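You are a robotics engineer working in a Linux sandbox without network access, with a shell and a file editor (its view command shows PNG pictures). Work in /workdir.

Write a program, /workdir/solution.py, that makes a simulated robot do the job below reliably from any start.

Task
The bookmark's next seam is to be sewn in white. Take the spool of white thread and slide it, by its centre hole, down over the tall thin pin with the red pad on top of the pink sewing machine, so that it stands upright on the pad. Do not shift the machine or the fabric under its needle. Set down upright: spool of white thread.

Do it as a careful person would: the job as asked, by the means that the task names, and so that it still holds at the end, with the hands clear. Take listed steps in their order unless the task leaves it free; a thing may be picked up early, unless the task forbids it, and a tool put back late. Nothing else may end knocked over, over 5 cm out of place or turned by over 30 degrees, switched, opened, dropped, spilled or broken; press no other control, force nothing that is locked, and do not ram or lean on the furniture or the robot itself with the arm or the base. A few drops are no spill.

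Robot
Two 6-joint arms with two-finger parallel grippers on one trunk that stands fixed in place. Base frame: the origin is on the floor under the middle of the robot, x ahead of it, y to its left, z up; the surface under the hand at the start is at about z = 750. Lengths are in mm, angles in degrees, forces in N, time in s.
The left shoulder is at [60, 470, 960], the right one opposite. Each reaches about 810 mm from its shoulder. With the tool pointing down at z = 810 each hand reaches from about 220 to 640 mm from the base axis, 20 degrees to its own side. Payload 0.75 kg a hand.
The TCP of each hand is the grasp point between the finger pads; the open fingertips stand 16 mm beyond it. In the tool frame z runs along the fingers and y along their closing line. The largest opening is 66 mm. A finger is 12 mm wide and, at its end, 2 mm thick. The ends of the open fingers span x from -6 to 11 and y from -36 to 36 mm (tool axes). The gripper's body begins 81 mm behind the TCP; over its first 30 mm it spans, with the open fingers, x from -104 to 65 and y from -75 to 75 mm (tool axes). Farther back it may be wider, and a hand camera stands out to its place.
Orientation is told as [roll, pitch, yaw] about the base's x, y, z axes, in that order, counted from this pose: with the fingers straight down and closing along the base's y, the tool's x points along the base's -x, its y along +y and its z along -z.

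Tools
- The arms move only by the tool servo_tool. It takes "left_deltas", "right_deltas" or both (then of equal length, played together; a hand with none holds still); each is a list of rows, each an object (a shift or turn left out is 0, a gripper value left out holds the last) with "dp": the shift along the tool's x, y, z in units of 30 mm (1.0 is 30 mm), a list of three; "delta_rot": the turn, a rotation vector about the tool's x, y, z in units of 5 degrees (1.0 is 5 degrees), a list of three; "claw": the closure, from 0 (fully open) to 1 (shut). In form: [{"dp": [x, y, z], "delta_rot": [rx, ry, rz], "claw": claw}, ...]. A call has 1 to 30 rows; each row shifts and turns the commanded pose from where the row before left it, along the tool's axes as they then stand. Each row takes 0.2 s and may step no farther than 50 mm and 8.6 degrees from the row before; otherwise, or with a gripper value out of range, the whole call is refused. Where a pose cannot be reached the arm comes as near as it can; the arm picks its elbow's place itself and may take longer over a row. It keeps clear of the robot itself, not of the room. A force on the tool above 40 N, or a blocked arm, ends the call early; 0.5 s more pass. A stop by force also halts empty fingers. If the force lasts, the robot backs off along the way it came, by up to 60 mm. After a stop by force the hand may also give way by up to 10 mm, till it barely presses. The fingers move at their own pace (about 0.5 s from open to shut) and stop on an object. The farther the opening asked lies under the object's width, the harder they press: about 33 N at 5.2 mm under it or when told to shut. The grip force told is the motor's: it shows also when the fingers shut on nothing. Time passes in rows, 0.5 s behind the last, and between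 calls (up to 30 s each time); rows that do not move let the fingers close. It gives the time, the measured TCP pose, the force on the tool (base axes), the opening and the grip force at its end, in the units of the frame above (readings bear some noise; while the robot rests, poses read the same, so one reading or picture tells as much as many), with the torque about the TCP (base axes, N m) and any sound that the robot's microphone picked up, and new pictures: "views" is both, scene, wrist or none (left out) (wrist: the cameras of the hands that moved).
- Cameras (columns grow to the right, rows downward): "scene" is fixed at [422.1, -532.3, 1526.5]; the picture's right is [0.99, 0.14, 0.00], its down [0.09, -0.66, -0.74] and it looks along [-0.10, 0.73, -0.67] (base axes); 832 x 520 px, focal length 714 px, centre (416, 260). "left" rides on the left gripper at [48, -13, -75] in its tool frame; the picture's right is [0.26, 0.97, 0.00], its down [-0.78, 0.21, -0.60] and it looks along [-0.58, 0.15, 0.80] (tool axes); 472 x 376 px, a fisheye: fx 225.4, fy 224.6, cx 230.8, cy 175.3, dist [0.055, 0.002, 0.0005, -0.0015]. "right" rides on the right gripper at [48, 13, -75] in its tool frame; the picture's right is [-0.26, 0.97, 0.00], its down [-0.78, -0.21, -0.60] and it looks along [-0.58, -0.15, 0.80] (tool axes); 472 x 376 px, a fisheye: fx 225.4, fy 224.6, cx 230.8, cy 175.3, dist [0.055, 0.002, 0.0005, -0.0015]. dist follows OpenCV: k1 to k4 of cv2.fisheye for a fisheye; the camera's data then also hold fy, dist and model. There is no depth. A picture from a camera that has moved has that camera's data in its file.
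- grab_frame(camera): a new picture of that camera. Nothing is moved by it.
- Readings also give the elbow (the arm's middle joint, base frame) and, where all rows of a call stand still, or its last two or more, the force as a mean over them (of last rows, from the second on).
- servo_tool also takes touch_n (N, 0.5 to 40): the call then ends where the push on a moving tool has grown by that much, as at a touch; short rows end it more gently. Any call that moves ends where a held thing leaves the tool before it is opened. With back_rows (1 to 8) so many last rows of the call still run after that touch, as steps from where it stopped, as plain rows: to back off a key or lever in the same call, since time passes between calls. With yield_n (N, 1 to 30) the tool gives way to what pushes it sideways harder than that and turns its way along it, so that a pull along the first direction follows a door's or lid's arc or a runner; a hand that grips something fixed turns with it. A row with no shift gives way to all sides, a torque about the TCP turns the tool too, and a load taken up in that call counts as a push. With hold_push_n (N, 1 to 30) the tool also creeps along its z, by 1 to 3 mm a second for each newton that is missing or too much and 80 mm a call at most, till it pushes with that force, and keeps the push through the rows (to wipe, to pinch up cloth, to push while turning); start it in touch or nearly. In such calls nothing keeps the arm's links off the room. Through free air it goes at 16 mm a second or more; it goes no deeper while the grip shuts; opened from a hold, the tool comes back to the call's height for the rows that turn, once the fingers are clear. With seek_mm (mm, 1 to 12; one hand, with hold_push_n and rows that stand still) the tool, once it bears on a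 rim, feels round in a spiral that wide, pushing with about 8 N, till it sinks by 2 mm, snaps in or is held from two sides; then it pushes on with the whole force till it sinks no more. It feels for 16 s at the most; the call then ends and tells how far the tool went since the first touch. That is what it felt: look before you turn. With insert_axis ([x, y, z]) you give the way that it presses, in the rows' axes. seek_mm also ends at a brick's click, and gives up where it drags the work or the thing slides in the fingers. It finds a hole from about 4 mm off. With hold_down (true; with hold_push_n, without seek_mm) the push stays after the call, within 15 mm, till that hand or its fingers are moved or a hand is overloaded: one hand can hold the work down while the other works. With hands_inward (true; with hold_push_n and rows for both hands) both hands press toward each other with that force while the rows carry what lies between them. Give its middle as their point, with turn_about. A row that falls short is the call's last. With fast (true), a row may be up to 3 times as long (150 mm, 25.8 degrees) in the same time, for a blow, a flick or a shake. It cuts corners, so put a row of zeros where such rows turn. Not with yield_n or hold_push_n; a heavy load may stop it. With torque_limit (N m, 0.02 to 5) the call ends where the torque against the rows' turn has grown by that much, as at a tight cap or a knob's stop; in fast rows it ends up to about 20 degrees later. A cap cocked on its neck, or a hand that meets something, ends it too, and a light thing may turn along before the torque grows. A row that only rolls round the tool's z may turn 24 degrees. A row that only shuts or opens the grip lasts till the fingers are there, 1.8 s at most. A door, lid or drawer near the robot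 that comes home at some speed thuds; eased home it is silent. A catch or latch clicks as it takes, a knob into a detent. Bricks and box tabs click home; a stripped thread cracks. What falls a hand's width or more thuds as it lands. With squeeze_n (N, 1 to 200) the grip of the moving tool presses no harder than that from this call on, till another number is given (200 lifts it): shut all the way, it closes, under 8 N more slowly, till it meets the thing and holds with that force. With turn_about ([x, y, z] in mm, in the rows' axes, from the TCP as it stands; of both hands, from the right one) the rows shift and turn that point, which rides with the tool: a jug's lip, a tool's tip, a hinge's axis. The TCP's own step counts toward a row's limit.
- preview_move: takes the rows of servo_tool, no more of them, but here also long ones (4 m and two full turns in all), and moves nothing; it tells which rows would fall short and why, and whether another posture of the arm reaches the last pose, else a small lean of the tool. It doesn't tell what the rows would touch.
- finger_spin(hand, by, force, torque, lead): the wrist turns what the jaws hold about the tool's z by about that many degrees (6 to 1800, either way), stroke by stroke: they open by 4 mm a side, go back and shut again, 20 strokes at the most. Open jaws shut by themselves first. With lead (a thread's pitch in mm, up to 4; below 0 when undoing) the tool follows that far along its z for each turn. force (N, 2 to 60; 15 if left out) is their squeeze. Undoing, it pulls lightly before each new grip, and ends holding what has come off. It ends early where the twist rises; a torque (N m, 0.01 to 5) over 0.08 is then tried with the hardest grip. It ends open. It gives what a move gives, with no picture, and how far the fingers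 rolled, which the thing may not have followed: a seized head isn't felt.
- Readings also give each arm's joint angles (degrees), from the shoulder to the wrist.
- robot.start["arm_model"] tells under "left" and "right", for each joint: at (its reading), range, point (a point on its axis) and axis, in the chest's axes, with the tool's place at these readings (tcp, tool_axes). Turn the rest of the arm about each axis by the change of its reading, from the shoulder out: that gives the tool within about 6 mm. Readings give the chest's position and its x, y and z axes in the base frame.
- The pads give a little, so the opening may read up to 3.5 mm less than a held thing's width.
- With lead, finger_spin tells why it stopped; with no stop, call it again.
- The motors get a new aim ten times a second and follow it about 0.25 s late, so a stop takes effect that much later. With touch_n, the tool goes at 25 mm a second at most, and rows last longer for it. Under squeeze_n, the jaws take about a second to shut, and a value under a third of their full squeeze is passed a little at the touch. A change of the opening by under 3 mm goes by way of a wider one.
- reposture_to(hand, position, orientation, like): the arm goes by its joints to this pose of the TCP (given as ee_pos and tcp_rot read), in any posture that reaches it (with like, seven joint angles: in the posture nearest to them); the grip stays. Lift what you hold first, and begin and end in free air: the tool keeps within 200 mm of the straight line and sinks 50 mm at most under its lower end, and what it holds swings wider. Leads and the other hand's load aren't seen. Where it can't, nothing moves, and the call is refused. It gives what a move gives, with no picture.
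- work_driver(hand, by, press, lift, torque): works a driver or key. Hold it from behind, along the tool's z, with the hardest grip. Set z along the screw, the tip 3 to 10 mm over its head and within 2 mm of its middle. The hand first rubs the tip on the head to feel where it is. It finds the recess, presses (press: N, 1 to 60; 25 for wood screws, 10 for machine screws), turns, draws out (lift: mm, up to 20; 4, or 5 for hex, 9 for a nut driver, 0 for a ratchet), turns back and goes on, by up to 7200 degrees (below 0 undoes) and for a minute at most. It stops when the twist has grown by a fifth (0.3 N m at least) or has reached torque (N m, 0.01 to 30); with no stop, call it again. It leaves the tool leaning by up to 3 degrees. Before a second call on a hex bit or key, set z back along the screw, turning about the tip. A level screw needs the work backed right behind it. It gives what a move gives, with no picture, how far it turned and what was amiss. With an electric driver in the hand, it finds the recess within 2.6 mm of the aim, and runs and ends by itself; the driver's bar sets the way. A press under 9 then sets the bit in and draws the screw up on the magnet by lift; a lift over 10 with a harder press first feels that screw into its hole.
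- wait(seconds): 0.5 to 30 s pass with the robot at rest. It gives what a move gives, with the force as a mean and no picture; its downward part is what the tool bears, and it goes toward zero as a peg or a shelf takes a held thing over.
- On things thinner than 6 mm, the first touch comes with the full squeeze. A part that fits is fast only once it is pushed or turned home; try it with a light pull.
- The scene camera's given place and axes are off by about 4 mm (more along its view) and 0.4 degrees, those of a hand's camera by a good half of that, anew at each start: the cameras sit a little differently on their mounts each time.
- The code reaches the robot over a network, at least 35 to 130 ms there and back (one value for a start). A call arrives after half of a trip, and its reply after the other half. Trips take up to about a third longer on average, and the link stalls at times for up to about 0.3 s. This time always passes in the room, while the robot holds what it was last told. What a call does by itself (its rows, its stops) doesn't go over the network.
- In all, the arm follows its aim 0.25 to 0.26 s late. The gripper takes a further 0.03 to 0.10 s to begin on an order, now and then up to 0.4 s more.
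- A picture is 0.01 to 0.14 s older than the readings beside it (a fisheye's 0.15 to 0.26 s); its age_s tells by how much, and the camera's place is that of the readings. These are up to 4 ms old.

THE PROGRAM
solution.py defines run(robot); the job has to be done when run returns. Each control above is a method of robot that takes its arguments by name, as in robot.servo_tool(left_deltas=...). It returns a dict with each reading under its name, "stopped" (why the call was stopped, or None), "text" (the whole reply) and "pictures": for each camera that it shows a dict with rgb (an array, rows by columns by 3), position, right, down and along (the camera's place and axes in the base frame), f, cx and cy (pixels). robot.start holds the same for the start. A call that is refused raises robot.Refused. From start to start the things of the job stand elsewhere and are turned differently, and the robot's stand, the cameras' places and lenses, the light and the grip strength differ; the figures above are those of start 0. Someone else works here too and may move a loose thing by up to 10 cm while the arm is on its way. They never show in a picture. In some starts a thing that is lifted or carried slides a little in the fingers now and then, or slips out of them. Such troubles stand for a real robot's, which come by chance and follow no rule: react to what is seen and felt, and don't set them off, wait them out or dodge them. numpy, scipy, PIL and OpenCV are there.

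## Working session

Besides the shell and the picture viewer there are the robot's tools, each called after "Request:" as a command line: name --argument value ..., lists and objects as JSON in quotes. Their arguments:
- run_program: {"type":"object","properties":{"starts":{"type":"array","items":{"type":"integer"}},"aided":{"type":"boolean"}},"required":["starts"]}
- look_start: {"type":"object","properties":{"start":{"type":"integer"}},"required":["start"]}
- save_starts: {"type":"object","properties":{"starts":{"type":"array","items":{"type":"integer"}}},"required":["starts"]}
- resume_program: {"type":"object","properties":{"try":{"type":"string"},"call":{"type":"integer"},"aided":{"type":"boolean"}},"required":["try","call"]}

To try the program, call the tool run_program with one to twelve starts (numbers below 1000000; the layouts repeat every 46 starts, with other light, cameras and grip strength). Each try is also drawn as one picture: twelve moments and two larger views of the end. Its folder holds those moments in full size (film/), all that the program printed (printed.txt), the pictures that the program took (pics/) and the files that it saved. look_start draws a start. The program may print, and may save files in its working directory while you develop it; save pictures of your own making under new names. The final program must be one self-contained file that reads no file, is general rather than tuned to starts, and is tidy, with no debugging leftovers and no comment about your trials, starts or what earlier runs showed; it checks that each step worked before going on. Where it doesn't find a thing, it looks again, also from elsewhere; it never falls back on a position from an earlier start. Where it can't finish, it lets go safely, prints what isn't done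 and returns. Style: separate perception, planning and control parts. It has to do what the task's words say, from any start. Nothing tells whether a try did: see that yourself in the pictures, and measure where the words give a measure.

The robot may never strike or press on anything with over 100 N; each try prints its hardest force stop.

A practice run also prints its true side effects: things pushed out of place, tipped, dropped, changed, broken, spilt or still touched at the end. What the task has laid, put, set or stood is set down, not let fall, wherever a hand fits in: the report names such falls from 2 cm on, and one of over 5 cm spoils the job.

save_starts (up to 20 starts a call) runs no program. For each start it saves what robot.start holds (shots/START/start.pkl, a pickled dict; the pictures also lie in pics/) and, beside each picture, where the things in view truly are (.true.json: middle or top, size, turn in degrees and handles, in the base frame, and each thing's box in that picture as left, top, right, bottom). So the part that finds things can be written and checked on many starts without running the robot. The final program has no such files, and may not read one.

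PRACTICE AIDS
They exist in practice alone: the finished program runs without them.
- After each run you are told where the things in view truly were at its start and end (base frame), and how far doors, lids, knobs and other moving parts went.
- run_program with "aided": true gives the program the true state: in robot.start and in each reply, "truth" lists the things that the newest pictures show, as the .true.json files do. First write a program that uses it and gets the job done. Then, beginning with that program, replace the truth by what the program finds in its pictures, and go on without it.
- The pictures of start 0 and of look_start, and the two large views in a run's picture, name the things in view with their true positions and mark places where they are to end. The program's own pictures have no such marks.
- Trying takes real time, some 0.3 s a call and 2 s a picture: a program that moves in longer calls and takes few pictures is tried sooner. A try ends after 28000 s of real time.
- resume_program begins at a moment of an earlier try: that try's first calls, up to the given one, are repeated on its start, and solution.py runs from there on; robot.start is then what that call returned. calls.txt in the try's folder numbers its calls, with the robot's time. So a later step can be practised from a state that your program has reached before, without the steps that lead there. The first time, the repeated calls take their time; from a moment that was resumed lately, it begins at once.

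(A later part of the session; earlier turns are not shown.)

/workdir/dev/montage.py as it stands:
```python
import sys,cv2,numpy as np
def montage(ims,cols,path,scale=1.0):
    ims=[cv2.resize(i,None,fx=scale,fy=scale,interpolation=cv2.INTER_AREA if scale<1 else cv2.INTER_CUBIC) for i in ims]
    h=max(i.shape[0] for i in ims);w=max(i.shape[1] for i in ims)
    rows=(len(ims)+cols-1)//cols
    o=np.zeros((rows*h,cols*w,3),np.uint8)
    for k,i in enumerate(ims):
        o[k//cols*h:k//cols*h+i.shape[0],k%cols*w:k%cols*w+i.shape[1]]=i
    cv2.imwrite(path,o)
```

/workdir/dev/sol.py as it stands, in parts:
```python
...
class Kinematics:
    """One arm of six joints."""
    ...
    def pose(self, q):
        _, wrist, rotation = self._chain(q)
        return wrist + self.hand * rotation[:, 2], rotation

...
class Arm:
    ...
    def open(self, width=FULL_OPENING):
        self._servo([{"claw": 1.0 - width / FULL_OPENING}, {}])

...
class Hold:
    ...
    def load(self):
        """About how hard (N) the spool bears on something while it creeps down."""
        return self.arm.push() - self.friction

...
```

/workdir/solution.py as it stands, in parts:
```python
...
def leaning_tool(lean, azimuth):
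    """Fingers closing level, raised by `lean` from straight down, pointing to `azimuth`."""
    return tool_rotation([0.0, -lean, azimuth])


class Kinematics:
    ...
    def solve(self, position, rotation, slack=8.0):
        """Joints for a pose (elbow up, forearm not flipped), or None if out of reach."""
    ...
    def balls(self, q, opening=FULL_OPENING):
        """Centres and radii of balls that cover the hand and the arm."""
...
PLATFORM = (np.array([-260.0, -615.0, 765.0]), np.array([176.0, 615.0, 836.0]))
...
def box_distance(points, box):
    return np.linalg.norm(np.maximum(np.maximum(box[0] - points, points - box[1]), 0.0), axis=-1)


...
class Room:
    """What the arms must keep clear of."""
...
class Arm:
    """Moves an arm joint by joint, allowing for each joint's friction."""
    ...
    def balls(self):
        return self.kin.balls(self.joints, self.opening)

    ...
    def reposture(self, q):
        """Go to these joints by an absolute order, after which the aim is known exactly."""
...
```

```bash
cd /workdir && sed -e 's/ sd\[[^]]*\]//' -e 's/  */ /g' -e 's/\[ /[/g' runs/016_start78/out.txt | cut -c1-215 | head -90
```

```text
[0|0] room [569.27 13.84 966.55] lean[-0.19 -0.33] pin.q=0.70 heading=91.39
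MACHINE ([564.0, 29.0, 879.0], -90.0, 0)
[1|4] arm left p[334.9 368.9 1112.5] q[-20.3 -23.6 105.3 0.1 80.4 -0.2] err[-0.3 1.61 -0.14 0.1 0.63 -0.2 ] F[9.9, -5.6, 7.9] w66.0 
[2|5] arm right p[334.7 -368.7 1113.8] q[20.1 -23.9 105.3 0.2 80.1 0. ] err[0.1 1.32 -0.15 0.2 0.33 -0. ] F[8.0, 5.0, 7.7] w66.0 
[3|5] room [569.29 13.68 966.75] lean[-0.18 -0.33] pin.q=0.69 heading=91.38
[4|5] on pad [569.25 13.78 967.02] lean[1.16 2.73] spool.q=0.25 miss=0.25 red=0.72
[5|5] search [298.28 -118.07 749.74] lean[-0.02 -0.06] spool.q=0.79
[5|5] grasp [298.28 -118.07 749.74] lean[-0.02 -0.06] grasp=Grasp(hand='left', lean=55.0, azimuth=np.float64(-77.94947729394084), opening=66.0)
[6|8] arm left p[334.7 370.2 1112. ] q[-20.1 -23.8 105.4 0.1 80.3 -0. ] err[-0.1 1.41 -0.04 0.1 0.53 -0. ] F[8.8, -4.4, 5.6] w66.0 
[7|15] arm left p[322.3 -30.7 964.3] q[-62.5 16.6 105.1 13.9 1.4 -6.5] err[-1.4 -9.82 -7.83 -33.22 20.87 29.18] F[-1.3, -1.1, 5.7] w66.0 
[8|17] arm left p[277.3 -25.5 860.3] q[-61.3 26.4 112.8 47.4 -18.7 -36.1] err[-0.2 -0.02 -0.13 0.28 0.77 -0.42] F[-2.2, -1.4, 4.4] w66.0 
[9|17] look [248.06 -135.27 741.44] lean[-2.77 -1.16] spool.q=0.90 TRUE ([299.0, -120.0, 771.0], 0)
[10|20] arm left p[244.6 -70.6 826.4] q[-67.6 34.7 105.9 34.5 -18. -26.1] err[1.85 -1.73 2.45 4.44 -0.52 -3.36] F[-3.6, 12.8, 5.4] w66.0 
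[11|20] near [256.59 -143.14 748.75] lean[-3.52 0.39] spool.q=0.65 miss=[10.39 -72.37 -51.7 ] TRUE ([299.0, -120.0, 771.0], 0)
[12|23] arm left p[254.8 -107.3 805.6] q[-68.7 42.2 95.4 34.4 -14.4 -27.6] err[1.62 -1.7 2.78 4.84 -0.52 -3.66] F[-3.5, 13.1, 5.2] w66.0 
[13|23] near [260.94 -142.68 749.14] lean[-3.62 0.32] spool.q=0.62 miss=[4.5 -35.24 -30.51] TRUE ([299.0, -120.0, 771.0], 0)
[14|24] arm left p[259. -109.2 801.8] q[-68.3 43.1 94.3 35.7 -14.4 -28.4] err[2.18 -8.49 11.69 3.03 -2.92 -0.54] F[-4.1, 12.4, 7.4] w66.0 
[15|24] near [261. -142.23 749. ] lean[-3.66 0.37] spool.q=0.65 miss=[0.34 -32.86 -26.85] TRUE ([299.0, -120.0, 771.0], 0)
[16|27] arm left p[261.4 -106.9 802.7] q[-67.8 42.9 94.6 37.7 -14.7 -30.1] err[2.59 -8.66 11.89 4.27 -3.06 -1.73] F[-1.8, 13.2, 6.8] w66.0 
[17|27] near [260.47 -142.04 748.2 ] lean[-3.7 0.63] spool.q=0.64 miss=[-2.61 -34.85 -28.56] TRUE ([299.0, -120.0, 771.0], 0)
[18|30] arm left p[261.9 -106. 802.9] q[-67.6 42.7 94.8 39.2 -14.8 -31. ] err[2.75 -8.93 12.02 5.05 -2.93 -2.28] F[-3.6, 12.4, 6.6] w66.0 
[19|30] near [260.36 -141.79 748.05] lean[-3.65 0.48] spool.q=0.65 miss=[-3.2 -35.57 -28.91] TRUE ([299.0, -120.0, 771.0], 0)
[20|31] arm left p[261.7 -106.6 803.4] q[-67.8 42.8 94.8 37.8 -14.8 -29.7] err[2.55 -8.83 12.02 3.65 -2.93 -0.98] F[-3.3, 6.8, 6.5] w0.0 
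[20|31] SETBACK the grip missed the spool
[21|35] arm left p[264.2 -71.1 882.9] q[-66.5 27.8 103.5 58.8 -9.5 -51.3] err[2.87 -6.15 8.71 15.02 -1.77 -12.46] F[5.2, -8.6, -9.4] w0.0 
[22|38] arm left p[364.5 20.9 964.1] q[-55.6 13.1 107.4 174.4 -7.1 -165.5] err[-34.34 39.37 3.2 175.16 -87.62 -166.16] F[1.1, -2.9, -9.3] w0.0 
[23|41] arm left p[349.6 142.7 972.1] q[-41.9 -2.4 120.3 146.2 -27.1 -134. ] err[-20.64 23.87 16.1 146.96 -107.62 -134.66] F[9.2, -11.2, -3.9] w0.0 
[24|41] on pad [569.29 13.82 966.83] lean[1.11 2.87] spool.q=0.22 miss=0.16 red=0.70
[25|41] search [298.55 -118.28 750.16] lean[-0.08 -0.06] spool.q=0.79
[25|41] grasp [298.55 -118.28 750.16] lean[-0.08 -0.06] grasp=Grasp(hand='left', lean=55.0, azimuth=np.float64(-77.93359487591397), opening=66.0)
[26|43] arm left p[347.4 143.6 971.2] q[-41.8 -2.5 120.3 146.4 -27.7 -134. ] err[-20.54 23.77 16.1 147.16 -108.22 -134.66] F[5.5, -6.9, -4.0] w65.5 
[27|45] arm left p[405.3 130.4 996.1] q[-44.2 0.3 117.9 175.6 -9.2 -172.1] err[17.55 -27. 6.96 129.45 8.84 -137.17] F[-9.4, 8.4, 1.3] w65.5 
[28|48] arm left p[291.4 -18.1 819.1] q[-62.5 30.9 110.5 32.6 -11.1 -31.8] err[-0.75 3.6 -0.44 -13.55 6.94 3.13] F[-2.5, 10.1, 7.0] w65.5 
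[29|48] look spool=None TRUE ([299.0, -120.0, 771.0], 0)
[29|48] SETBACK the spool is no longer where it was
[30|52] arm left p[304.5 -6.3 830.3] q[-64.4 28.4 107.2 -130.8 -5.5 117.5] err[-0.06 6.67 -1.69 -165.39 -3.79 156.09] F[4.2, -0.1, -6.3] w65.5 
[31|56] arm left p[338.3 -7.7 870.3] q[-60.1 25.4 105.5 -162.5 -3.3 147.5] err[-39.2 52.03 0.96 -160.38 -83.82 145.57] F[-10.3, -11.8, -16.1] w65.5 
[32|57] arm left p[340.2 -0.9 883. ] q[-59.8 23.2 106.3 -160.6 -4.8 158.2] err[-38.9 49.83 1.76 -158.48 -85.32 156.27] F[-24.0, 8.2, -6.7] w65.5 stopped in row 3 (left hand): the force on the tool passed its limit a
[32|57] SETBACK stopped in row 3 (left hand): the force on the tool passed its limit at 40 N (the readings are from after the stop); the commanded pose is now the measured one
[33|60] arm left p[345.2 -5.5 936.9] q[-60.1 18.3 102.5 -166.1 -12.5 159.7] err[0.35 2.43 0.19 0.5 0.58 -3.2 ] F[-4.9, -2.9, -12.2] w65.5 
[34|62] arm left p[390.5 -6.3 1026.3] q[-55.5 13.3 101.4 -142.2 -1. 132.7] err[-34.6 40.29 -2.44 -140.08 -81.52 130.77] F[6.8, -15.7, -4.5] w65.5 
[35|65] arm left p[338.7 159.5 975.7] q[-59.2 -2. 116.8 -143.6 -42.5 103.1] err[-38.3 24.99 12.96 -141.48 -123.02 101.17] F[8.6, -12.8, -2.2] w65.5 
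[36|65] on pad [570.44 9.93 964.49] lean[-0.99 -3.91] spool.q=0.23 miss=4.71 red=0.70
[37|65] search [298.2 -117.93 749.3 ] lean[-0.04 -0.06] spool.q=0.85
[37|65] grasp [298.2 -117.93 749.3 ] lean[-0.04 -0.06] grasp=Grasp(hand='left', lean=55.0, azimuth=np.float64(-77.95135458057409), opening=66.0)
[38|67] arm left p[338.1 160.3 976. ] q[-59.2 -2.2 117. -143.6 -42.6 103.1] err[-38.3 24.79 13.16 -141.48 -123.12 101.17] F[8.1, -10.8, -3.5] w65.5 
[39|74] arm left p[481.9 -43.9 976.2] q[-62.9 41.3 71.7 -89. -45.1 42.5] err[-1.63 14.65 -40.44 -133.78 -26.92 76.11] F[-7.6, 16.6, 1.5] w65.5 
MACHINE ([555.0, -7.0, 882.0], -65.0, 6)
[40|76] arm left p[514.4 -153.3 946.1] q[-62.2 70.1 30.5 -77.1 -34.6 67.6] err[-0.93 43.45 -81.64 -121.88 -16.42 101.21] F[-13.5, 19.2, 8.9] w65.2 
[41|76] look spool=None TRUE ([299.0, -120.0, 771.0], 0)
[41|76] SETBACK the spool is no longer where it was
MACHINE ([556.0, -7.0, 883.0], -65.0, 6)
[42|78] arm left p[514.8 -153.6 947.4] q[-62.1 70.1 30.4 -76.4 -34.4 67. ] err[0.33 7.49 -0.06 8.06 -2.92 -9.64] F[-12.7, 14.2, 7.6] w65.2 
MACHINE ([558.0, -6.0, 883.0], -65.0, 7)
[43|78] arm left p[518.7 -151.7 951.3] q[-61.8 70.6 29.2 -76.3 -34.8 66.9] err[0.63 7.99 -1.26 8.16 -3.32 -9.74] F[-12.0, 18.4, 7.5] w65.2 
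MACHINE ([561.0, -5.0, 883.0], -65.0, 8)
[44|79] arm left p[520.9 -148.6 949.2] q[-61.7 70.6 29. -78.8 -35.3 68.6] err[0.73 7.99 -1.46 5.66 -3.82 -8.04] F[-8.9, 12.6, 5.2] w65.1 
MACHINE ([560.0, -5.0, 883.0], -65.0, 8)
[45|80] arm left p[519.9 -148.5 948.6] q[-61.8 70.5 30.1 -75.3 -35.7 65.8] err[-41.26 97.85 -73.38 -73.54 -116.58 64.23] F[9.5, -20.4, -0.4] w64.3 
MACHINE ([543.0, 1.0, 879.0], -68.0, 0)
[46|85] arm left p[282.6 36.7 782. ] q[-75.9 37.2 99.9 -125.7 -43. 53.9] err[-55.36 64.55 -3.58 -123.94 -123.88 52.33] F[8.8, -12.2, -5.5] w65.1 
[47|85] on pad [567.14 10.72 964.54] lean[0.87 -4.15] spool.q=0.23 miss=4.48 red=-0.03
[48|85] search [298.29 -117.83 749.28] lean[-0.14 -0.09] spool.q=0.86
[48|85] grasp [298.29 -117.83 749.28] lean[-0.14 -0.09] grasp=Grasp(hand='left', lean=55.0, azimuth=np.float64(-77.94025853190163), opening=66.0)
[49|87] arm left p[281.6 36.9 782. ] q[-76. 37.1 100. -125.9 -43. 53.9] err[-55.46 64.45 -3.48 -124.14 -123.88 52.33] F[7.2, -10.6, -4.9] w65.2 
[50|91] arm left p[447.9 -182.5 843. ] q[-65.6 70.1 41.8 -78.5 -25.4 36.2] err[-3.82 45.84 -69.29 -123.25 -7.58 70.14] F[-10.7, 18.4, 10.3] w65.5 
[51|91] arm left p[447.7 -183.3 843.8] q[-65.6 70.1 41.7 -77.7 -25.3 35.5] err[-3.82 45.84 -69.39 -122.45 -7.48 69.44] F[-0.3, -1.7, 4.1] w65.5 
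[52|91] look spool=None TRUE ([299.0, -120.0, 771.0], 0)
[52|91] SETBACK the spool is no longer where it was
[53|92] arm left p[449.2 -182.1 843.1] q[-65.5 70.2 41.7 -78. -25.4 35.4] err[0.11 9.47 -1.52 7.26 -2.88 -8.99] F[-5.4, 10.0, 6.8] w65.5 
[54|93] arm left p[450. -181.1 842.5] q[-65.5 70.2 41.7 -78.5 -25.5 35.6] err[0.11 9.47 -1.52 6.76 -2.98 -8.79] F[-4.8, 8.7, 5.2] w65.5 
[55|94] arm left p[450.5 -180.9 842.7] q[-65.4 70.2 41.7 -78.3 -25.6 35.2] err[-45.22 97.91 -62.14 -76.54 -106.84 33.99] F[-3.0, 5.0, 7.4] w65.5 
[56|100] arm left p[196.8 138.2 817.3] q[-71.1 15.7 120.8 -170.2 -40.3 106.9] err[-50.92 43.41 16.96 -168.44 -121.54 105.69] F[4.4, -11.3, -8.9] w65.5 
[57|100] on pad [567.3 10.52 964.7 ] lean[0.94 -4.13] spool.q=0.24 miss=4.47 red=-0.03
[58|100] search [298.32 -118.12 749.76] lean[-0.05 -0.07] spool.q=0.82
[58|100] grasp [298.32 -118.12 749.76] lean[-0.05 -0.07] grasp=Grasp(hand='left', lean=55.0, azimuth=np.float64(-77.94744373887781), opening=66.0)
[59|102] arm left p[196.4 139.2 817.6] q[-71.1 15.6 120.8 -170.2 -40.4 106.9] err[-50.92 43.31 16.96 -168.44 -121.64 105.69] F[3.4, -9.5, -9.2] w65.5 
[60|104] arm left p[245.7 -19.3 809.7] q[-69.4 29.7 109.5 -162. -1.5 114.1] err[-7.97 4.53 -4.02 -206.98 15.89 148.28] F[-5.2, 9.9, 5.5] w65.5 
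[61|105] arm left p[238.9 -13.5 796.8] q[-70.4 30.7 109.5 -151.4 -3.7 100.2] err[-8.97 5.53 -4.02 -196.38 13.69 134.38] F[-1.2, 6.1, 5.0] w65.5 
[62|105] look spool=None TRUE ([299.0, -120.0, 771.0], 0)
[62|105] SETBACK the spool is no longer where it was
[63|106] arm left p[239.7 -12.7 796.4] q[-70.5 30.7 109.5 -145.3 -4. 94.2] err[-0.42 10.27 -0.29 16.56 6. -14.65] F[-1.1, 4.8, 4.6] w65.5 
[64|107] arm left p[239.7 -12.7 796.3] q[-70.5 30.8 109.5 -145. -4. 94. ] err[-50.82 58.87 2.8 -143.24 -84.52 92.79] F[-1.3, 4.8, 4.0] w65.5 
[65|109] arm left p[199.3 93.3 810.9] q[-73.4 18.9 118.3 -165.5 -30.8 105.4] err[-53.72 46.97 11.6 -163.74 -111.32 104.19] F[6.0, -11.4, -8.9] w65.5 
[66|109] on pad [567.35 10. 964.36] lean[0.49 -3.24] spool.q=0.23 miss=5.01 red=-0.03
[67|109] search [298.42 -118.11 749.95] lean[-0.06 -0.09] spool.q=0.81
[67|109] grasp [298.42 -118.11 749.95] lean[-0.06 -0.09] grasp=Grasp(hand='left', lean=55.0, azimuth=np.float64(-77.93887336784636), opening=66.0)
[68|111] arm left p[199. 93.8 811.3] q[-73.4 18.8 118.4 -165.5 -30.9 105.4] err[-53.72 46.87 11.7 -163.74 -111.42 104.19] F[4.2, -11.1, -8.3] w65.5 
[69|113] arm left p[224.5 -22.4 817. ] q[-72.2 28.3 108.8 -164.7 -6.2 127.9] err[-11.28 3.87 -5.07 -209.75 11.88 162.16] F[-1.8, -9.9, -9.1] w65.5 stopped in row 8 (left hand): the force on the tool passed its limit
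[69|113] SETBACK stopped in row 8 (left hand): the force on the tool passed its limit at 40 N (the readings are from after the stop); the commanded pose is now the measured one
```

View /workdir/runs/016_start78/film.png

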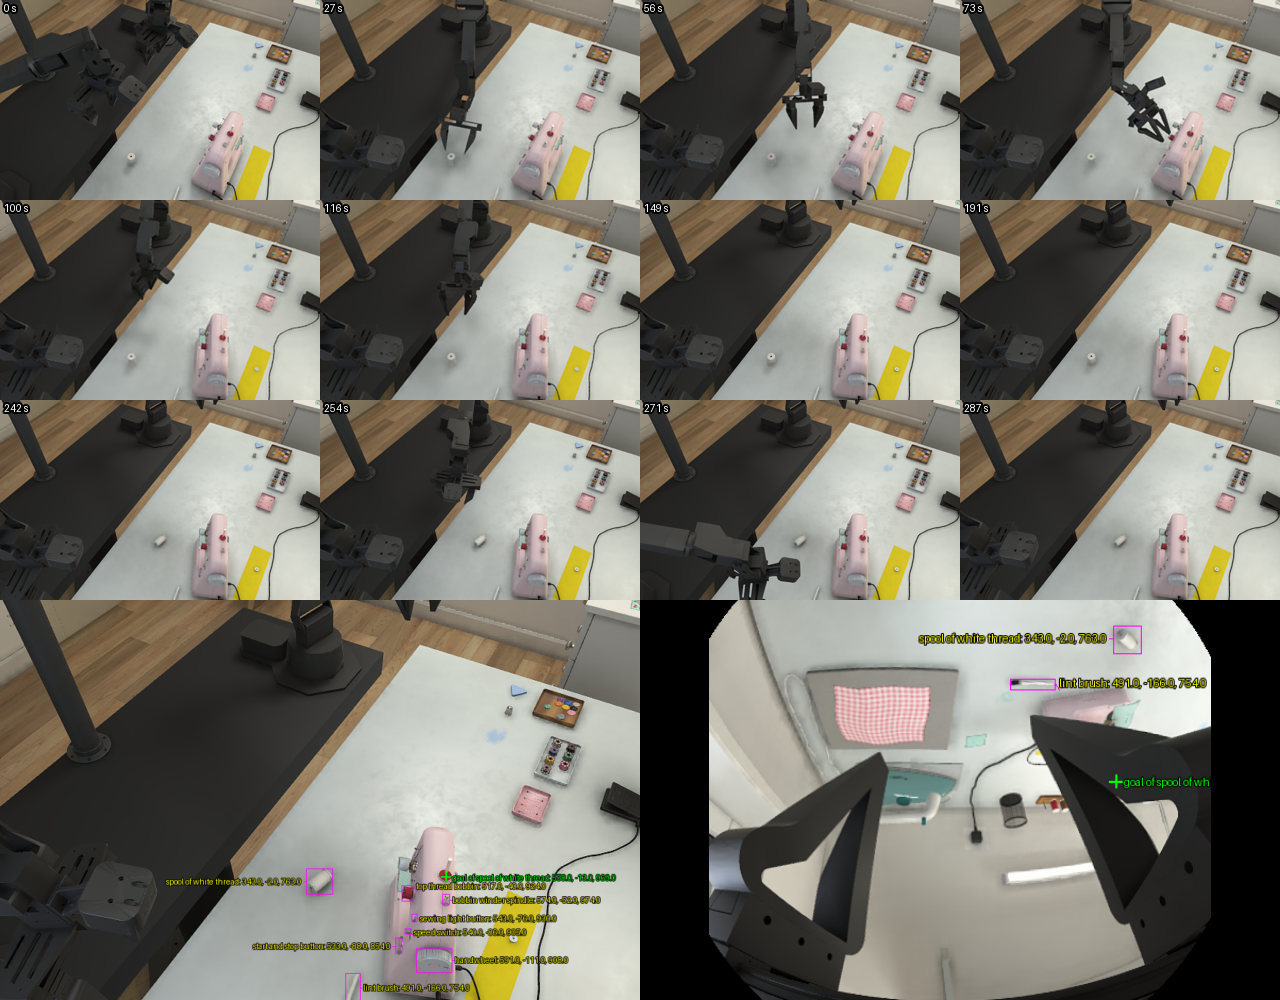

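```bash
cd /workdir && python - <<'E'
import pickle,numpy as np
R=pickle.load(open('runs/016_start78/log.pkl','rb'))['rec']
for i in (7,8,10,14,16,21,22,23):
    n,k,r=R[i]
    rows=k.get('left_deltas')
    print(i,n,len(rows) if rows else k)
    print('   ',[l[:420] for l in r['text'].split('\n') if not l.startswith(('right_','left_','chest','truth'))][:4])
print(R[10][2].keys())
print(R[10][2]['text'][:1500])
E
grep -h REFUSED runs/*/out.txt | cut -c1-250 | sort | uniq -c
```

```text
7 servo_tool 30
    ['t: 15.0', "left joints allow a turn about the tool's z of: [290.0, -240.0]"]
8 servo_tool 7
    ['t: 16.9', "left joints allow a turn about the tool's z of: [210.0, -140.0]"]
10 servo_tool 12
    ['t: 20.0', "left hand out of reach, approached as far as the arm can: row 10 (row 10: the arm would meet the robot's body; short by 6.0 mm and 0.0 degrees)", "left joints allow a turn about the tool's z of: [20.0, -110.0]"]
14 servo_tool 6
    ['t: 24.2', "left hand out of reach, approached as far as the arm can: row 3 (row 3: the arm would meet the robot's body; short by 11.0 mm and 0.0 degrees)", "left joints allow a turn about the tool's z of: [0.0, -130.0]"]
16 servo_tool 9
    ['t: 26.9', "left joints allow a turn about the tool's z of: [0.0, -130.0]"]
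21 servo_tool 17
    ['t: 35.4', "left joints allow a turn about the tool's z of: [230.0, -130.0]"]
22 servo_tool 30
    ['t: 37.8', 'left hand out of reach, approached as far as the arm can: row 9 (row 9: joint 4 at its end (1 is at the shoulder); short by 6.0 mm and 2.0 degrees)', "left joints allow a turn about the tool's z of: [340.0, -10.0]"]
23 servo_tool 11
    ['t: 40.6', "left joints allow a turn about the tool's z of: [310.0, -40.0]"]
dict_keys(['stopped', 'text', 't', 'left_ee_pos', 'left_tcp_rot', 'left_wrist_force', 'left_torque', 'left_gripper_width', 'left_grasp_force', 'left_joint angles', 'left_elbow', 'left hand out of reach, approached as far as the arm can', 'right_ee_pos', 'right_tcp_rot', 'right_wrist_force', 'right_torque', 'right_gripper_width', 'right_grasp_force', 'right_joint angles', 'right_elbow', "left joints allow a turn about the tool's z of", 'chest position', 'chest axes', 'truth', 'pictures'])
t: 20.0
left_ee_pos: [244.6, -70.6, 826.4]
left_tcp_rot: [-0.2, -55.1, -79.7]
left_wrist_force: [-3.6, 12.8, 5.4]
left_torque: [-0.31, 0.06, -0.07]
left_gripper_width: 66.0
left_grasp_force: 0.1
left_joint angles: [67.6, 34.7, 0.0, 105.9, -34.5, -18.0, 26.1]
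left_elbow: [143.9, 267.0, 1173.1]
left hand out of reach, approached as far as the arm can: row 10 (row 10: the arm would meet the robot's body; short by 6.0 mm and 0.0 degrees)
right_ee_pos: [333.9, -369.9, 1113.0]
right_tcp_rot: [0.1, -18.6, 20.1]
right_wrist_force: [4.9, 1.6, 2.2]
right_torque: [-0.01, 0.16, -0.02]
right_gripper_width: 66.0
right_grasp_force: 0.1
right_joint angles: [20.0, -24.2, 0.0, 105.7, 0.1, 79.9, -0.1]
right_elbow: [-5.1, -494.1, 1258.0]
left joints allow a turn about the tool's z of: [20.0, -110.0]
chest position: [0.0, 0.2, 959.9]
chest axes: [[1.0, 0.0, 0.0], [0.0, 1.0, 0.0], [0.0, 0.0, 1.0]]
```

```bash
cd /workdir && python - <<'E'
import pickle,glob,re,collections
c=collections.Counter()
for f in sorted(glob.glob('runs/01*/log.pkl')):
    R=pickle.load(open(f,'rb'))['rec']
    for i,(n,k,r) in enumerate(R):
        if n in('servo_tool','reposture_to') and not isinstance(r,str):
            L=[l for l in r['text'].split('\n') if not l.startswith(('right_','left_','chest','truth','t:'))]
            t=re.sub(r'-?[0-9.]+','#',' / '.join(L))[:330]
            c[(n,t,f.split('/')[1] if 'short' in t else '')]+=1
for k,v in c.most_common(40): print(v,k)
E
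```

```text
1546 ('servo_tool', "left joints allow a turn about the tool's z of: [#, #]", '')
657 ('servo_tool', "right joints allow a turn about the tool's z of: [#, #]", '')
90 ('reposture_to', '', '')
49 ('servo_tool', "left joints allow a turn about the tool's z of: [#, #] / stops so far: #, the hardest at # N", '')
10 ('servo_tool', "left hand out of reach, approached as far as the arm can: row # (row #: joint # at its end (# is at the shoulder); short by # mm and # degrees) / left joints allow a turn about the tool's z of: [#, #] / stops so far: #, the hardest at # N", '016_start78')
5 ('servo_tool', "left hand out of reach, approached as far as the arm can: row # (row #: the arm would meet the robot's body; short by # mm and # degrees) / left joints allow a turn about the tool's z of: [#, #] / stops so far: #, the hardest at # N", '016_start78')
5 ('servo_tool', "right joints allow a turn about the tool's z of: [#, #] / stops so far: #, the hardest at # N", '')
3 ('servo_tool', "left hand out of reach, approached as far as the arm can: row # (row #: joint # at its end (# is at the shoulder); short by # mm and # degrees) / left joints allow a turn about the tool's z of: [#, #]", '016_start78')
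2 ('servo_tool', "left hand out of reach, approached as far as the arm can: row # (row #: the arm would meet the robot's body; short by # mm and # degrees) / left joints allow a turn about the tool's z of: [#, #]", '016_start78')
2 ('servo_tool', "left hand out of reach, approached as far as the arm can: row # (row #: joint # at its end (# is at the shoulder); short by # mm and # degrees) / left joints allow a turn about the tool's z of: [#, #] / stops so far: #, the hardest at # N / stopped in row # (left hand): the force on the tool passed its limit at # N (the readings", '016_start78')
2 ('servo_tool', "left hand out of reach, approached as far as the arm can: row # (row #: the arm can't take that pose from this posture; short by # mm and # degrees) / left joints allow a turn about the tool's z of: [#, #] / stops so far: #, the hardest at # N", '016_start78')
1 ('servo_tool', "left hand out of reach, approached as far as the arm can: row # (row #: the arm would meet the robot's body; short by # mm and # degrees) / left joints allow a turn about the tool's z of: [#, #] / heard: pop, click, thud / stops so far: #, the hardest at # N", '016_start78')
```

```bash
cd /workdir && python - <<'E'
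import re,glob,numpy as np,sys,pickle
sys.path.insert(0,'dev')
from dbg import *
S=load();
st=pickle.load(open('runs/014_start64/log.pkl','rb'))['rec'][0][2]
K={n:S.Kinematics(n,st) for n in('left','right')}
rows=[]
for f in sorted(glob.glob('runs/01[1-6]*/out.txt')):
    if '016_start78' in f: continue
    R=pickle.load(open(f.replace('out.txt','log.pkl'),'rb'))['rec']
    for l in open(f):
        m=re.match(r'\[(\d+)\|.*arm (\w+) p\[(.*?)\] q\[(.*?)\] err\[(.*?)\]',l)
        if m:
            k=R[int(m[1])][1]
            if len(k.get(m[2]+'_deltas',[]))==30: continue
            q=np.array(m[4].split(),float);e=np.array(m[5].split(),float)
            d=np.linalg.norm(K[m[2]].pose(q)[0]-K[m[2]].pose(q-e)[0])
            rows.append((d,*np.abs(e),f.split('/')[1],m[1]))
A=np.array([r[:7] for r in rows])
print(len(A),np.percentile(A,[50,99,100],axis=0))
for j in (0,4): 
    for i in np.argsort(-A[:,j])[:6]: print(A[i],rows[i][7:])
# look errors
E=[]
for f in sorted(glob.glob('runs/01[0-6]*/log.pkl')):
    L=pickle.load(open(f,'rb'))['log']
    e=[e for e in L if e['tag']=='near' and e['rod'] is not None and e['rod'][3]>0.4 and e['truth']]
    if e: e=e[0];E.append((np.linalg.norm(e['rod'][0]+[0,0,21]-e['truth'][0]).round(0),f.split('/')[1]))
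print(sorted(E)[::-1][:14],len(E))
E
sed -e 's/ sd\[[^]]*\]//' -e 's/  */ /g' -e 's/\[ /[/g' runs/016_start78/out.txt | grep -e ' grasp ' -e ' near ' -e ' look ' -e held| tail -22 | cut -c1-170
```

```text
2001 [[ 7.39  0.12  0.34  0.34  0.31  0.23  0.35]
 [33.23  0.57  2.81  1.15  4.32  0.89  4.29]
 [41.65  0.85  3.43  2.97  8.47  1.15  8.29]]
[41.65  0.17  2.87  0.6   1.18  0.29  1.16] ('013_start12', '16')
[38.31  0.08  2.79  0.33  0.99  0.03  0.83] ('016_start39', '16')
[37.91  0.03  2.76  0.68  1.02  0.38  0.65] ('013_start10', '11')
[37.81  0.21  2.87  0.59  0.99  0.68  1.12] ('013_start12', '21')
[37.03  0.03  2.63  1.09  0.79  0.1   0.91] ('014_start75', '59')
[36.9   0.12  3.12  0.38  0.4   0.54  0.53] ('014_start67', '19')
[3.06 0.24 0.   0.28 8.47 0.16 8.29] ('011_start42', '201')
[0.33 0.22 0.03 0.12 7.6  0.27 7.51] ('011_start42', '175')
[2.42 0.13 0.02 0.18 7.37 0.2  7.29] ('011_start42', '200')
[1.78 0.   0.08 0.18 6.97 0.16 6.99] ('011_start42', '197')
[2.19 0.28 0.09 0.28 6.77 0.01 6.99] ('011_start42', '202')
[2.13 0.07 0.04 0.18 6.67 0.06 6.59] ('011_start42', '199')
[(np.float64(48.0), '016_start78'), (np.float64(48.0), '010_start1'), (np.float64(46.0), '013_start26'), (np.float64(35.0), '013_start8'), (np.float64(23.0), '016_start37'), (np.float64(23.0), '014_start75'), (np.float64(23.0), '012_start7'), (np.float64(19.0), '012_start13'), (np.float64(18.0), '014_start67'), (np.float64(18.0), '010_start36'), (np.float64(16.0), '010_start5'), (np.float64(15.0), '016_start40'), (np.float64(15.0), '014_start70'), (np.float64(15.0), '013_start15')] 43
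[115|215] near [275.31 -136.75 748.85] lean[-3.89 -0.49] spool.q=0.62 miss=[-13.45 -0.67 -14.71] TRUE ([308.0, -115.0, 771.0], 0)
[117|217] near [277.32 -134.94 748.31] lean[-3.95 -0.73] spool.q=0.61 miss=[-20.57 -2.87 -14.35] TRUE ([311.0, -113.0, 771.0], 0)
[120|221] held [291.8 -138.41 790.57] lean[-2.9 0.98] spool.q=0.23 grip=[27.32 -24.89 23.51] lean=53.56 TRUE ([343.0, -98.0, 809.0], 1)
[126|242] near TRUE ([343.0, -2.0, 763.0], 90)
[127|242] near TRUE ([343.0, -2.0, 763.0], 90)
[129|246] near TRUE ([343.0, -2.0, 763.0], 90)
[130|246] near TRUE ([343.0, -2.0, 763.0], 90)
[132|249] near TRUE ([343.0, -2.0, 763.0], 90)
[133|249] near TRUE ([343.0, -2.0, 763.0], 90)
[135|254] near TRUE ([343.0, -2.0, 763.0], 90)
[136|254] near TRUE ([343.0, -2.0, 763.0], 90)
[138|260] near TRUE ([343.0, -2.0, 763.0], 90)
[139|260] near TRUE ([343.0, -2.0, 763.0], 90)
[141|264] near TRUE ([343.0, -2.0, 763.0], 90)
[143|268] near TRUE ([343.0, -2.0, 763.0], 90)
[144|268] near TRUE ([343.0, -2.0, 763.0], 90)
[146|271] near TRUE ([343.0, -2.0, 763.0], 90)
[147|271] near TRUE ([343.0, -2.0, 763.0], 90)
[149|276] near TRUE ([343.0, -2.0, 763.0], 90)
[150|276] near TRUE ([343.0, -2.0, 763.0], 90)
[152|282] near TRUE ([343.0, -2.0, 763.0], 90)
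[153|282] near TRUE ([343.0, -2.0, 763.0], 90)
```

```bash
cd /workdir && for r in 010_start1 013_start26 013_start8 016_start37 012_start7; do echo $r; sed -e 's/ sd\[[^]]*\]//' -e 's/  */ /g' -e 's/\[ /[/g' runs/$r/out.txt | grep -e ' search ' -e ' near ' -e ' look ' -e ' grasp ' | head -7 | cut -c1-170; done; sed -n '/^\[7|/,/^\[9|/p' runs/013_start8/out.txt | cut -c1-200; grep -e ' arm ' runs/016_start78/out.txt | sed -n '/^\[10[5-9]\|^\[11[0-9]/p' | sed 's/  */ /g'| cut -c1-170
```

```text
010_start1
[5|3] search [261.51 -118.52 751.34] lean[0.01 0.07] spool.q=0.81
[5|3] grasp [261.51 -118.52 751.34] lean[0.01 0.07] grasp=Grasp(hand='left', lean=50.0, azimuth=np.float64(-111.09585918000907), opening=66.0)
[8|12] look [252.08 -130.13 753.61] lean[-0.32 1.07] spool.q=0.89 TRUE ([264.0, -126.0, 771.0], 0)
[10|14] near [262.57 -105.66 752.69] lean[-0.35 0.85] spool.q=0.61 miss=[-11.89 -25.87 -58.72] TRUE ([276.0, -60.0, 771.0], 0)
[12|17] near [248.67 -105.38 757.52] lean[-5.11 -0.38] spool.q=0.15 miss=[-26.55 -25.35 -24.58] TRUE ([280.0, -41.0, 771.0], 0)
[16|26] search [276.69 -33.36 751.1 ] lean[0.03 -0.05] spool.q=0.84
[16|26] grasp [276.69 -33.36 751.1 ] lean[0.03 -0.05] grasp=Grasp(hand='left', lean=50.0, azimuth=np.float64(-96.70480029769872), opening=66.0)
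013_start26
[5|4] search [309.47 29.83 748.61] lean[0.04 -0.14] spool.q=0.54
[5|4] grasp [309.47 29.83 748.61] lean[0.04 -0.14] grasp=Grasp(hand='left', lean=50.0, azimuth=np.float64(-60.47262637112814), opening=66.0)
[8|13] look [320.35 48.27 745.76] lean[1.39 -0.16] spool.q=0.93 TRUE ([311.0, 36.0, 771.0], 0)
[10|16] near [293.16 50.37 747.94] lean[1.48 -0.07] spool.q=0.58 miss=[-2.08 -42.86 -55.06] TRUE ([247.0, 46.0, 771.0], 0)
[12|18] near [304.31 35.51 755.23] lean[3.21 -8.98] spool.q=0.23 miss=[23.86 -41.77 -21.83] TRUE ([216.0, 50.0, 771.0], 0)
[16|27] search [214.53 42.41 749.53] lean[-0.02 -0.3 ] spool.q=0.77
[16|27] grasp [214.53 42.41 749.53] lean[-0.02 -0.3 ] grasp=Grasp(hand='left', lean=30.0, azimuth=np.float64(-180.0), opening=66.0)
013_start8
[5|4] search [289.56 -108.74 749.15] lean[-0.04 -0.19] spool.q=0.77
[5|4] grasp [289.56 -108.74 749.15] lean[-0.04 -0.19] grasp=Grasp(hand='left', lean=50.0, azimuth=np.float64(-88.37581726090879), opening=66.0)
[9|16] look [283.92 -106.08 745.1 ] lean[-0.95 -1.09] spool.q=0.87 TRUE ([288.0, -108.0, 771.0], 0)
[11|18] near [283.92 -106.31 746.52] lean[-0.93 -0.27] spool.q=0.61 miss=[0.6 -52.93 -53.58] TRUE ([319.0, -105.0, 771.0], 0)
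[13|20] near [284.98 -106.58 747.93] lean[-2.77 -0.31] spool.q=0.10 miss=[1.53 -26.82 -26.5 ] TRUE ([349.0, -102.0, 771.0], 0)
[18|33] search [350.55 -102.86 749.31] lean[-0.05 0.05] spool.q=0.79
[18|33] grasp [350.55 -102.86 749.31] lean[-0.05 0.05] grasp=Grasp(hand='right', lean=55.0, azimuth=np.float64(51.64387274353861), opening=66.0)
016_start37
[5|4] search [246.85 0.48 751.63] lean[-0.01 0.06] spool.q=0.82
[5|4] grasp [246.85 0.48 751.63] lean[-0.01 0.06] grasp=Grasp(hand='left', lean=50.0, azimuth=np.float64(-118.2847925911513), opening=66.0)
[8|13] look [260.06 -8.31 770.79] lean[4.53 3.5 ] spool.q=0.95 TRUE ([246.0, 0.0, 771.0], 0)
[10|15] near [257.19 -7.31 768.78] lean[4.87 3.42] spool.q=0.72 miss=[-29.7 -45.55 -58.26] TRUE ([246.0, 0.0, 771.0], 0)
[12|17] near [258.33 -4.78 765.26] lean[4.96 3.17] spool.q=0.70 miss=[-12.32 -20.54 -31.68] TRUE ([246.0, 0.0, 771.0], 0)
[14|19] near [260.08 -2.51 762.91] lean[5.16 3.6 ] spool.q=0.61 miss=[1.03 2.22 -2.24] TRUE ([246.0, 0.0, 771.0], 0)
[16|20] near [260.65 -1.87 762.94] lean[5.25 3.81] spool.q=0.60 miss=[0.73 0.76 0.17] TRUE ([246.0, 0.0, 771.0], 0)
012_start7
[5|4] search [391.18 -199.65 750.13] lean[-0.04 -0.11] spool.q=0.86
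[5|4] grasp [391.18 -199.65 750.13] lean[-0.04 -0.11] grasp=Grasp(hand='right', lean=55.0, azimuth=np.float64(39.225145955088195), opening=66.0)
[8|13] look [406.15 -222.1 742.88] lean[1.59 -0.08] spool.q=0.93 TRUE ([394.0, -201.0, 771.0], 0)
[10|16] near [408.12 -217.86 744.38] lean[1.02 0.31] spool.q=0.68 miss=[44.29 38.38 -51.12] TRUE ([394.0, -201.0, 771.0], 0)
[12|18] near [407.4 -216.32 745.5 ] lean[0.95 0. ] spool.q=0.59 miss=[19.13 19.28 -24.3 ] TRUE ([394.0, -201.0, 771.0], 0)
[14|20] near [406.69 -215.04 745.96] lean[1.76 0.75] spool.q=0.67 miss=[-1.21 2.9 0.14] TRUE ([394.0, -201.0, 771.0], 0)
[16|22] near [406.63 -215.21 746.39] lean[1.74 0.64] spool.q=0.68 miss=[-0.87 1.18 1.37] TRUE ([394.0, -201.0, 771.0], 0)
[7|15] arm left p[283.3 -36.2 922.6] q[-56.6  22.4 102.6 -75.4  28.4  95.4] err[  0.17  -3.86  -4.76  12.74   5.2  -14.12] F[3.4, -1.9, 5.0] w66.0 
[8|16] arm left p[287.9 -19.  864.7] q[-56.6  26.5 107.4 -87.7  23.2 109.2] err[ 0.17  0.24  0.04  0.44  0.   -0.32] F[2.4, -1.3, 4.6] w66.0 
[9|16] look [ 283.92 -106.08  745.1 ] lean[-0.95 -1.09] sd[0.22 1.02 0.81 0.42 0.9 ] spool.q=0.87 TRUE ([288.0, -108.0, 771.0], 0)
[105|200] arm left p[ 318.2 -28.9 1011.5] q[-63.2 11.7 103.3 14.3 6.4 -8.8] err[ -1.28 -13.59 -8.41 -32.21 23.5 26.45] F[-1.6, -1.2, 6.3] w65.7 
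[106|202] arm left p[281.5 -33.2 891.9] q[-61.9 23.3 111.9 45.6 -16.9 -35.6] err[ 0.02 -1.99 0.19 -0.91 0.2 -0.35] F[-2.2, -0.9, 4.9] w65.7 
[108|206] arm left p[253.5 -72. 837.1] q[-67.4 33.7 105.4 31.1 -16.5 -23.9] err[ 0.26 -1.89 0.95 -1.36 0.36 -0.07] F[-2.4, 11.0, 6.9] w65.7 
[110|210] arm left p[ 269.8 -112.4 825. ] q[-67.8 41.1 94.4 30.4 -14.5 -24.5] err[ 0.37 -1.92 0.96 -1.16 -0.14 0.17] F[-3.1, 14.2, 5.4] w65.7 
[112|213] arm left p[ 284.2 -137.6 793. ] q[-68. 49.1 84.5 31. -10.7 -26.9] err[ 0.27 -1.73 0.87 -1.43 0.22 0.34] F[-2.5, 12.8, 8.8] w65.7 
[114|215] arm left p[ 287. -136.3 789.5] q[-67.9 49.4 84.4 28. -10.6 -24.4] err[ 0.24 -1.82 0.24 -3.35 0.4 1.87] F[0.6, -0.1, 5.2] w65.7 
[116|217] arm left p[ 296.1 -132.4 788.6] q[-67. 49.4 84.5 28.8 -10.7 -25.1] err[ 0.3 -1.76 0.41 -1.84 0.11 0.62] F[-0.3, 1.0, 5.7] w65.7 
[118|219] arm left p[ 295.5 -132. 787.6] q[-67.1 49.5 84.5 28.5 -10.5 -24.7] err[ 0.2 -1.66 0.41 -2.14 0.31 1.02] F[0.4, 2.1, 5.7] w21.1 
[119|221] arm left p[ 314.3 -125.6 825.9] q[-65.9 44.6 85.3 31.1 -6.3 -30.1] err[ 0.35 0.87 0.14 0.24 -0.04 -1.46] F[5.7, -16.2, -10.9] w21.1 
```

```bash
cd /workdir && cat src/*.py > solution.py && cat >> solution.py <<'E'
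def note(*a,**k): pass
def run(robot):
    import re
    arm=Arm(robot,'left')
    room=Room(np.array([1500.,0,969]),90)
    arm.reposture(arm.kin.solve(np.array([340.,0,900]),leaning_tool(50,-60)))
    first=True
    for lean,az,y,z in [(55,-78,-120,776),(55,-78,-70,826),(50,-60,0,776),(50,-40,100,776),(50,-100,0,776),(50,-120,0,776),(0,0,0,776),(-15,0,0,776),(0,-90,0,776),(30,-180,40,776),(-40,0,0,771),(-40,-60,0,771),(50,-60,0,860),(45,-75,50,776)]:
        p0,r0=arm.kin.pose(arm.aim)
        r=leaning_tool(lean,az);p=np.array([345.,y,z])
        rows=[{'dp':(r0.T@(p-p0)/30).tolist(),'delta_rot':(Rotation.from_matrix(r0.T@r).as_rotvec(degrees=True)/5).tolist()}]
        rows+=[{'dp':(r.T@[-6,0,0]/30).tolist()}]*29
        rep=robot.preview_move(left_deltas=rows)
        if first: print(rep.keys());print(rep['text'][:900]);first=False
        m=re.search(r'row (\d+): ([^;]*); short by ([0-9.]+)',rep['text'])
        if not m: print(lean,az,y,z,rep['text'][:200]);continue
        x=345-6*(int(m[1])-1)+float(m[3])
        q=arm.kin.solve(np.array([x,y,z]),r)
        print(lean,az,y,z,'limit x',x,m[2],m[3],'mine',None if q is None else round(float((box_distance(arm.kin.balls(q)[0],PLATFORM)-arm.kin.balls(q)[1]).min()),1))
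    rep=robot.preview_move(left_deltas=[{'dp':[0.1,0,0]},{}])
    print({k:v for k,v in rep.items()})
E
```

```text
(no output)
```

Request:
run_program --starts '[78]' --aided true

```text
start 78: the program ran to its end; ended at 4 s after 16 calls; force stops 0; side effects: none; picture: runs/017_start78/film.png
truly, at the start (base frame, mm): spool of white thread middle [299.0, -120.0, 771.0], turned 85.0 degrees; spool pin top [572.0, 10.0, 969.0], turned -90.0 degrees; thread tension knob middle [516.0, 50.0, 924.0], turned to 135.0 degrees (shut 0.0, open 270.0); spindle cap middle [517.0, 1.0, 925.0], turned -90.0 degrees; top thread bobbin middle [525.0, 1.0, 924.0], turned -90.0 degrees; sewing light button middle [535.0, -42.0, 930.0], slid to -0.0 (shut 0.0, open 2.0); bobbin winder spindle middle [572.0, -32.0, 974.0], turned to -0.0 degrees (shut 0.0, open 360.0); speed switch middle [528.0, -51.0, 905.0], slid to 0.0 (shut 0.0, open 10.0); handwheel middle [566.0, -93.0, 908.0], turned to -0.0 degrees (shut 0.0, open 360.0); start and stop button middle [521.0, -50.0, 854.0], slid to -0.0 (shut 0.0, open 2.0); sewing machine middle [564.0, 29.0, 879.0], turned -90.0 degrees; bobbin cover middle [535.0, 80.0, 802.0], slid to 0.0 (shut 0.0, open 34.0); presser foot lever middle [608.0, 77.0, 859.0], turned to -0.0 degrees (shut 0.0, open 75.0); presser foot middle [575.0, 79.0, 820.0], slid to 0.5 (shut 0.0, open 7.0); dotted fabric piece middle [561.0, 114.0, 802.0], its own corners [[517.0, 155.0, 795.0], [517.0, 73.0, 804.0], [605.0, 73.0, 804.0], [605.0, 154.0, 790.0]], 96% lying open; floral fabric piece middle [562.0, 115.0, 800.0], its own corners [[518.0, 154.0, 788.0], [518.0, 74.0, 803.0], [606.0, 74.0, 803.0], [606.0, 154.0, 789.0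]], 98% lying open
truly, at the end (base frame, mm): spool of white thread middle [299.0, -120.0, 771.0], turned 85.0 degrees; spool pin top [572.0, 10.0, 969.0], turned -90.0 degrees; spindle cap middle [517.0, 1.0, 925.0], turned -90.0 degrees; thread tension knob middle [516.0, 50.0, 924.0], turned to 135.0 degrees (shut 0.0, open 270.0); top thread bobbin middle [525.0, 1.0, 924.0], turned -90.0 degrees; start and stop button middle [521.0, -50.0, 854.0], slid to -0.0 (shut 0.0, open 2.0); speed switch middle [528.0, -51.0, 905.0], slid to 0.0 (shut 0.0, open 10.0); sewing light button middle [535.0, -42.0, 930.0], slid to -0.0 (shut 0.0, open 2.0); bobbin cover middle [535.0, 80.0, 802.0], slid to 0.0 (shut 0.0, open 34.0); sewing machine middle [564.0, 29.0, 879.0], turned -90.0 degrees; presser foot middle [575.0, 79.0, 820.0], slid to 0.5 (shut 0.0, open 7.0); handwheel middle [566.0, -93.0, 908.0], turned to -0.0 degrees (shut 0.0, open 360.0); bobbin winder spindle middle [572.0, -32.0, 974.0], turned to -0.0 degrees (shut 0.0, open 360.0); dotted fabric piece middle [561.0, 114.0, 802.0], its own corners [[517.0, 155.0, 795.0], [517.0, 73.0, 804.0], [605.0, 73.0, 804.0], [605.0, 154.0, 790.0]], 96% lying open; floral fabric piece middle [562.0, 115.0, 800.0], its own corners [[518.0, 154.0, 788.0], [518.0, 74.0, 803.0], [606.0, 74.0, 803.0], [606.0, 154.0, 789.0]], 98% lying open; presser foot lever middle [608.0, 77.0, 859.0], turned to -0.0 degrees (shut 0.0, open 75.0)
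truly, parts that move: thread tension knob turns from 0 (shut) to 270 (open) degrees: 135 at the start, 135 to 135 on the way, 135 at the end; sewing light button slides from 0 (shut) to 2 (open) mm: -0 at the start, -0 to -0 on the way, -0 at the end; bobbin winder spindle turns from 0 (shut) to 360 (open) degrees: -0 at the start, -0 to -0 on the way, -0 at the end; speed switch slides from 0 (shut) to 10 (open) mm: 0 at the start, 0 to 0 on the way, 0 at the end; handwheel turns from 0 (shut) to 360 (open) degrees: -0 at the start, -0 to -0 on the way, -0 at the end; start and stop button slides from 0 (shut) to 2 (open) mm: -0 at the start, -0 to -0 on the way, -0 at the end; bobbin cover slides from 0 (shut) to 34 (open) mm: 0 at the start, 0 to 0 on the way, 0 at the end; presser foot lever turns from 0 (shut) to 75 (open) degrees: -0 at the start, -0 to -0 on the way, -0 at the end
: [0.99, 0.0, -0.17], 'pivot': [535.0, 50.0, 920.0], 'now': 135.0, 'shut_open': [0.0, 270.0]}, {'name': 'top thread bobbin', 'centre': [525.0, 1.0, 924.0], 'size': [20.0, 20.0, 11.0], 'yaw': -90.0, 'tilt': 80, 'foot_top_z': [912.0, 935.0]}, {'name': 'start and stop button', 'centre': [521.0, -50.0, 854.0], 'handles': [[518.0, -50.0, 855.0]], 'moves': 'slides', 'axis': [0.99, 0.0, -0.17], 'now': -0.0, 'shut_open': [0.0, 2.0]}, {'name': 'speed switch', 'centre': [528.0, -51.0, 905.0], 'handles': [[528.0, -51.0, 905.0]], 'moves': 'slides', 'axis': [0.0, -1.0, 0.0], 'now': 0.0, 'shut_open': [0.0, 10.0]}, {'name': 'sewing light button', 'centre': [535.0, -42.0, 930.0], 'handles': [[531.0, -42.0, 931.0]], 'moves': 'slides', 'axis': [0.99, 0.0, -0.17], 'now': -0.0, 'shut_open': [0.0, 2.0]}, {'name': 'bobbin cover', 'centre': [535.0, 80.0, 802.0], 'handles': [[515.0, 80.0, 802.0]], 'moves': 'slides',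 'axis': [-1.0, 0.0, 0.0], 'now': 0.0, 'shut_open': [0.0, 34.0]}, {'name': 'sewing machine', 'centre': [564.0, 29.0, 879.0], 'size': [228.0, 115.0, 258.0], 'yaw': -90.0, 'tilt': 0, 'foot_top_z': [750.0, 1008.0]}, {'name': 'presser foot', 'centre': [575.0, 79.0, 820.0], 'moves': 'slides', 'axis': [0.0, 0.0, 1.0], 'now': 0.5, 'shut_open': [0.0, 7.0]}, {'name': 'handwheel', 'centre': [566.0, -93.0, 908.0], 'handles': [[566.0, -93.0, 908.0]], 'moves': 'turns', 'axis': [0.0, -1.0, 0.0], 'pivot': [566.0, -85.0, 908.0], 'now': -0.0, 'shut_open': [0.0, 360.0]}, {'name': 'bobbin winder spindle', 'centre': [572.0, -32.0, 974.0], 'moves': 'turns', 'axis': [0.0, 0.0, 1.0], 'pivot': [572.0, -32.0, 968.0], 'now': -0.0, 'shut_open': [0.0, 360.0]}, {'name': 'dotted fabric piece', 'centre': [561.0, 114.0, 802.0], 'corners': [[605.0, 73.0, 804.0], [605.0, 154.0, 790.0], [517.0, 155.0, 795.0], [517.0, 73.0, 804.0]], 'top_z': 806.0, 'own_corners': [[517.0, 155.0, 795.0], [517.0, 73.0, 804.0], [605.0, 73.0, 804.0], [605.0, 154.0, 790.0]], 'lies_open': 0.96}, {'name': 'floral fabric piece', 'centre': [562.0, 115.0, 800.0], 'corners': [[606.0, 74.0, 803.0], [606.0, 154.0, 789.0], [518.0, 154.0, 788.0], [518.0, 74.0, 803.0]], 'top_z': 805.0, 'own_corners': [[518.0, 154.0, 788.0], [518.0, 74.0, 803.0], [606.0, 74.0, 803.0], [606.0, 154.0, 789.0]], 'lies_open': 0.98}, {'name': 'presser foot lever', 'centre': [608.0, 77.0, 859.0], 'handles': [[610.0, 77.0, 852.0]], 'moves': 'turns', 'axis': [0.0, -1.0, 0.0], 'pivot': [601.0, 77.0, 877.0], 'now': -0.0, 'shut_open': [0.0, 75.0]}], 'pictures': {}}
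```

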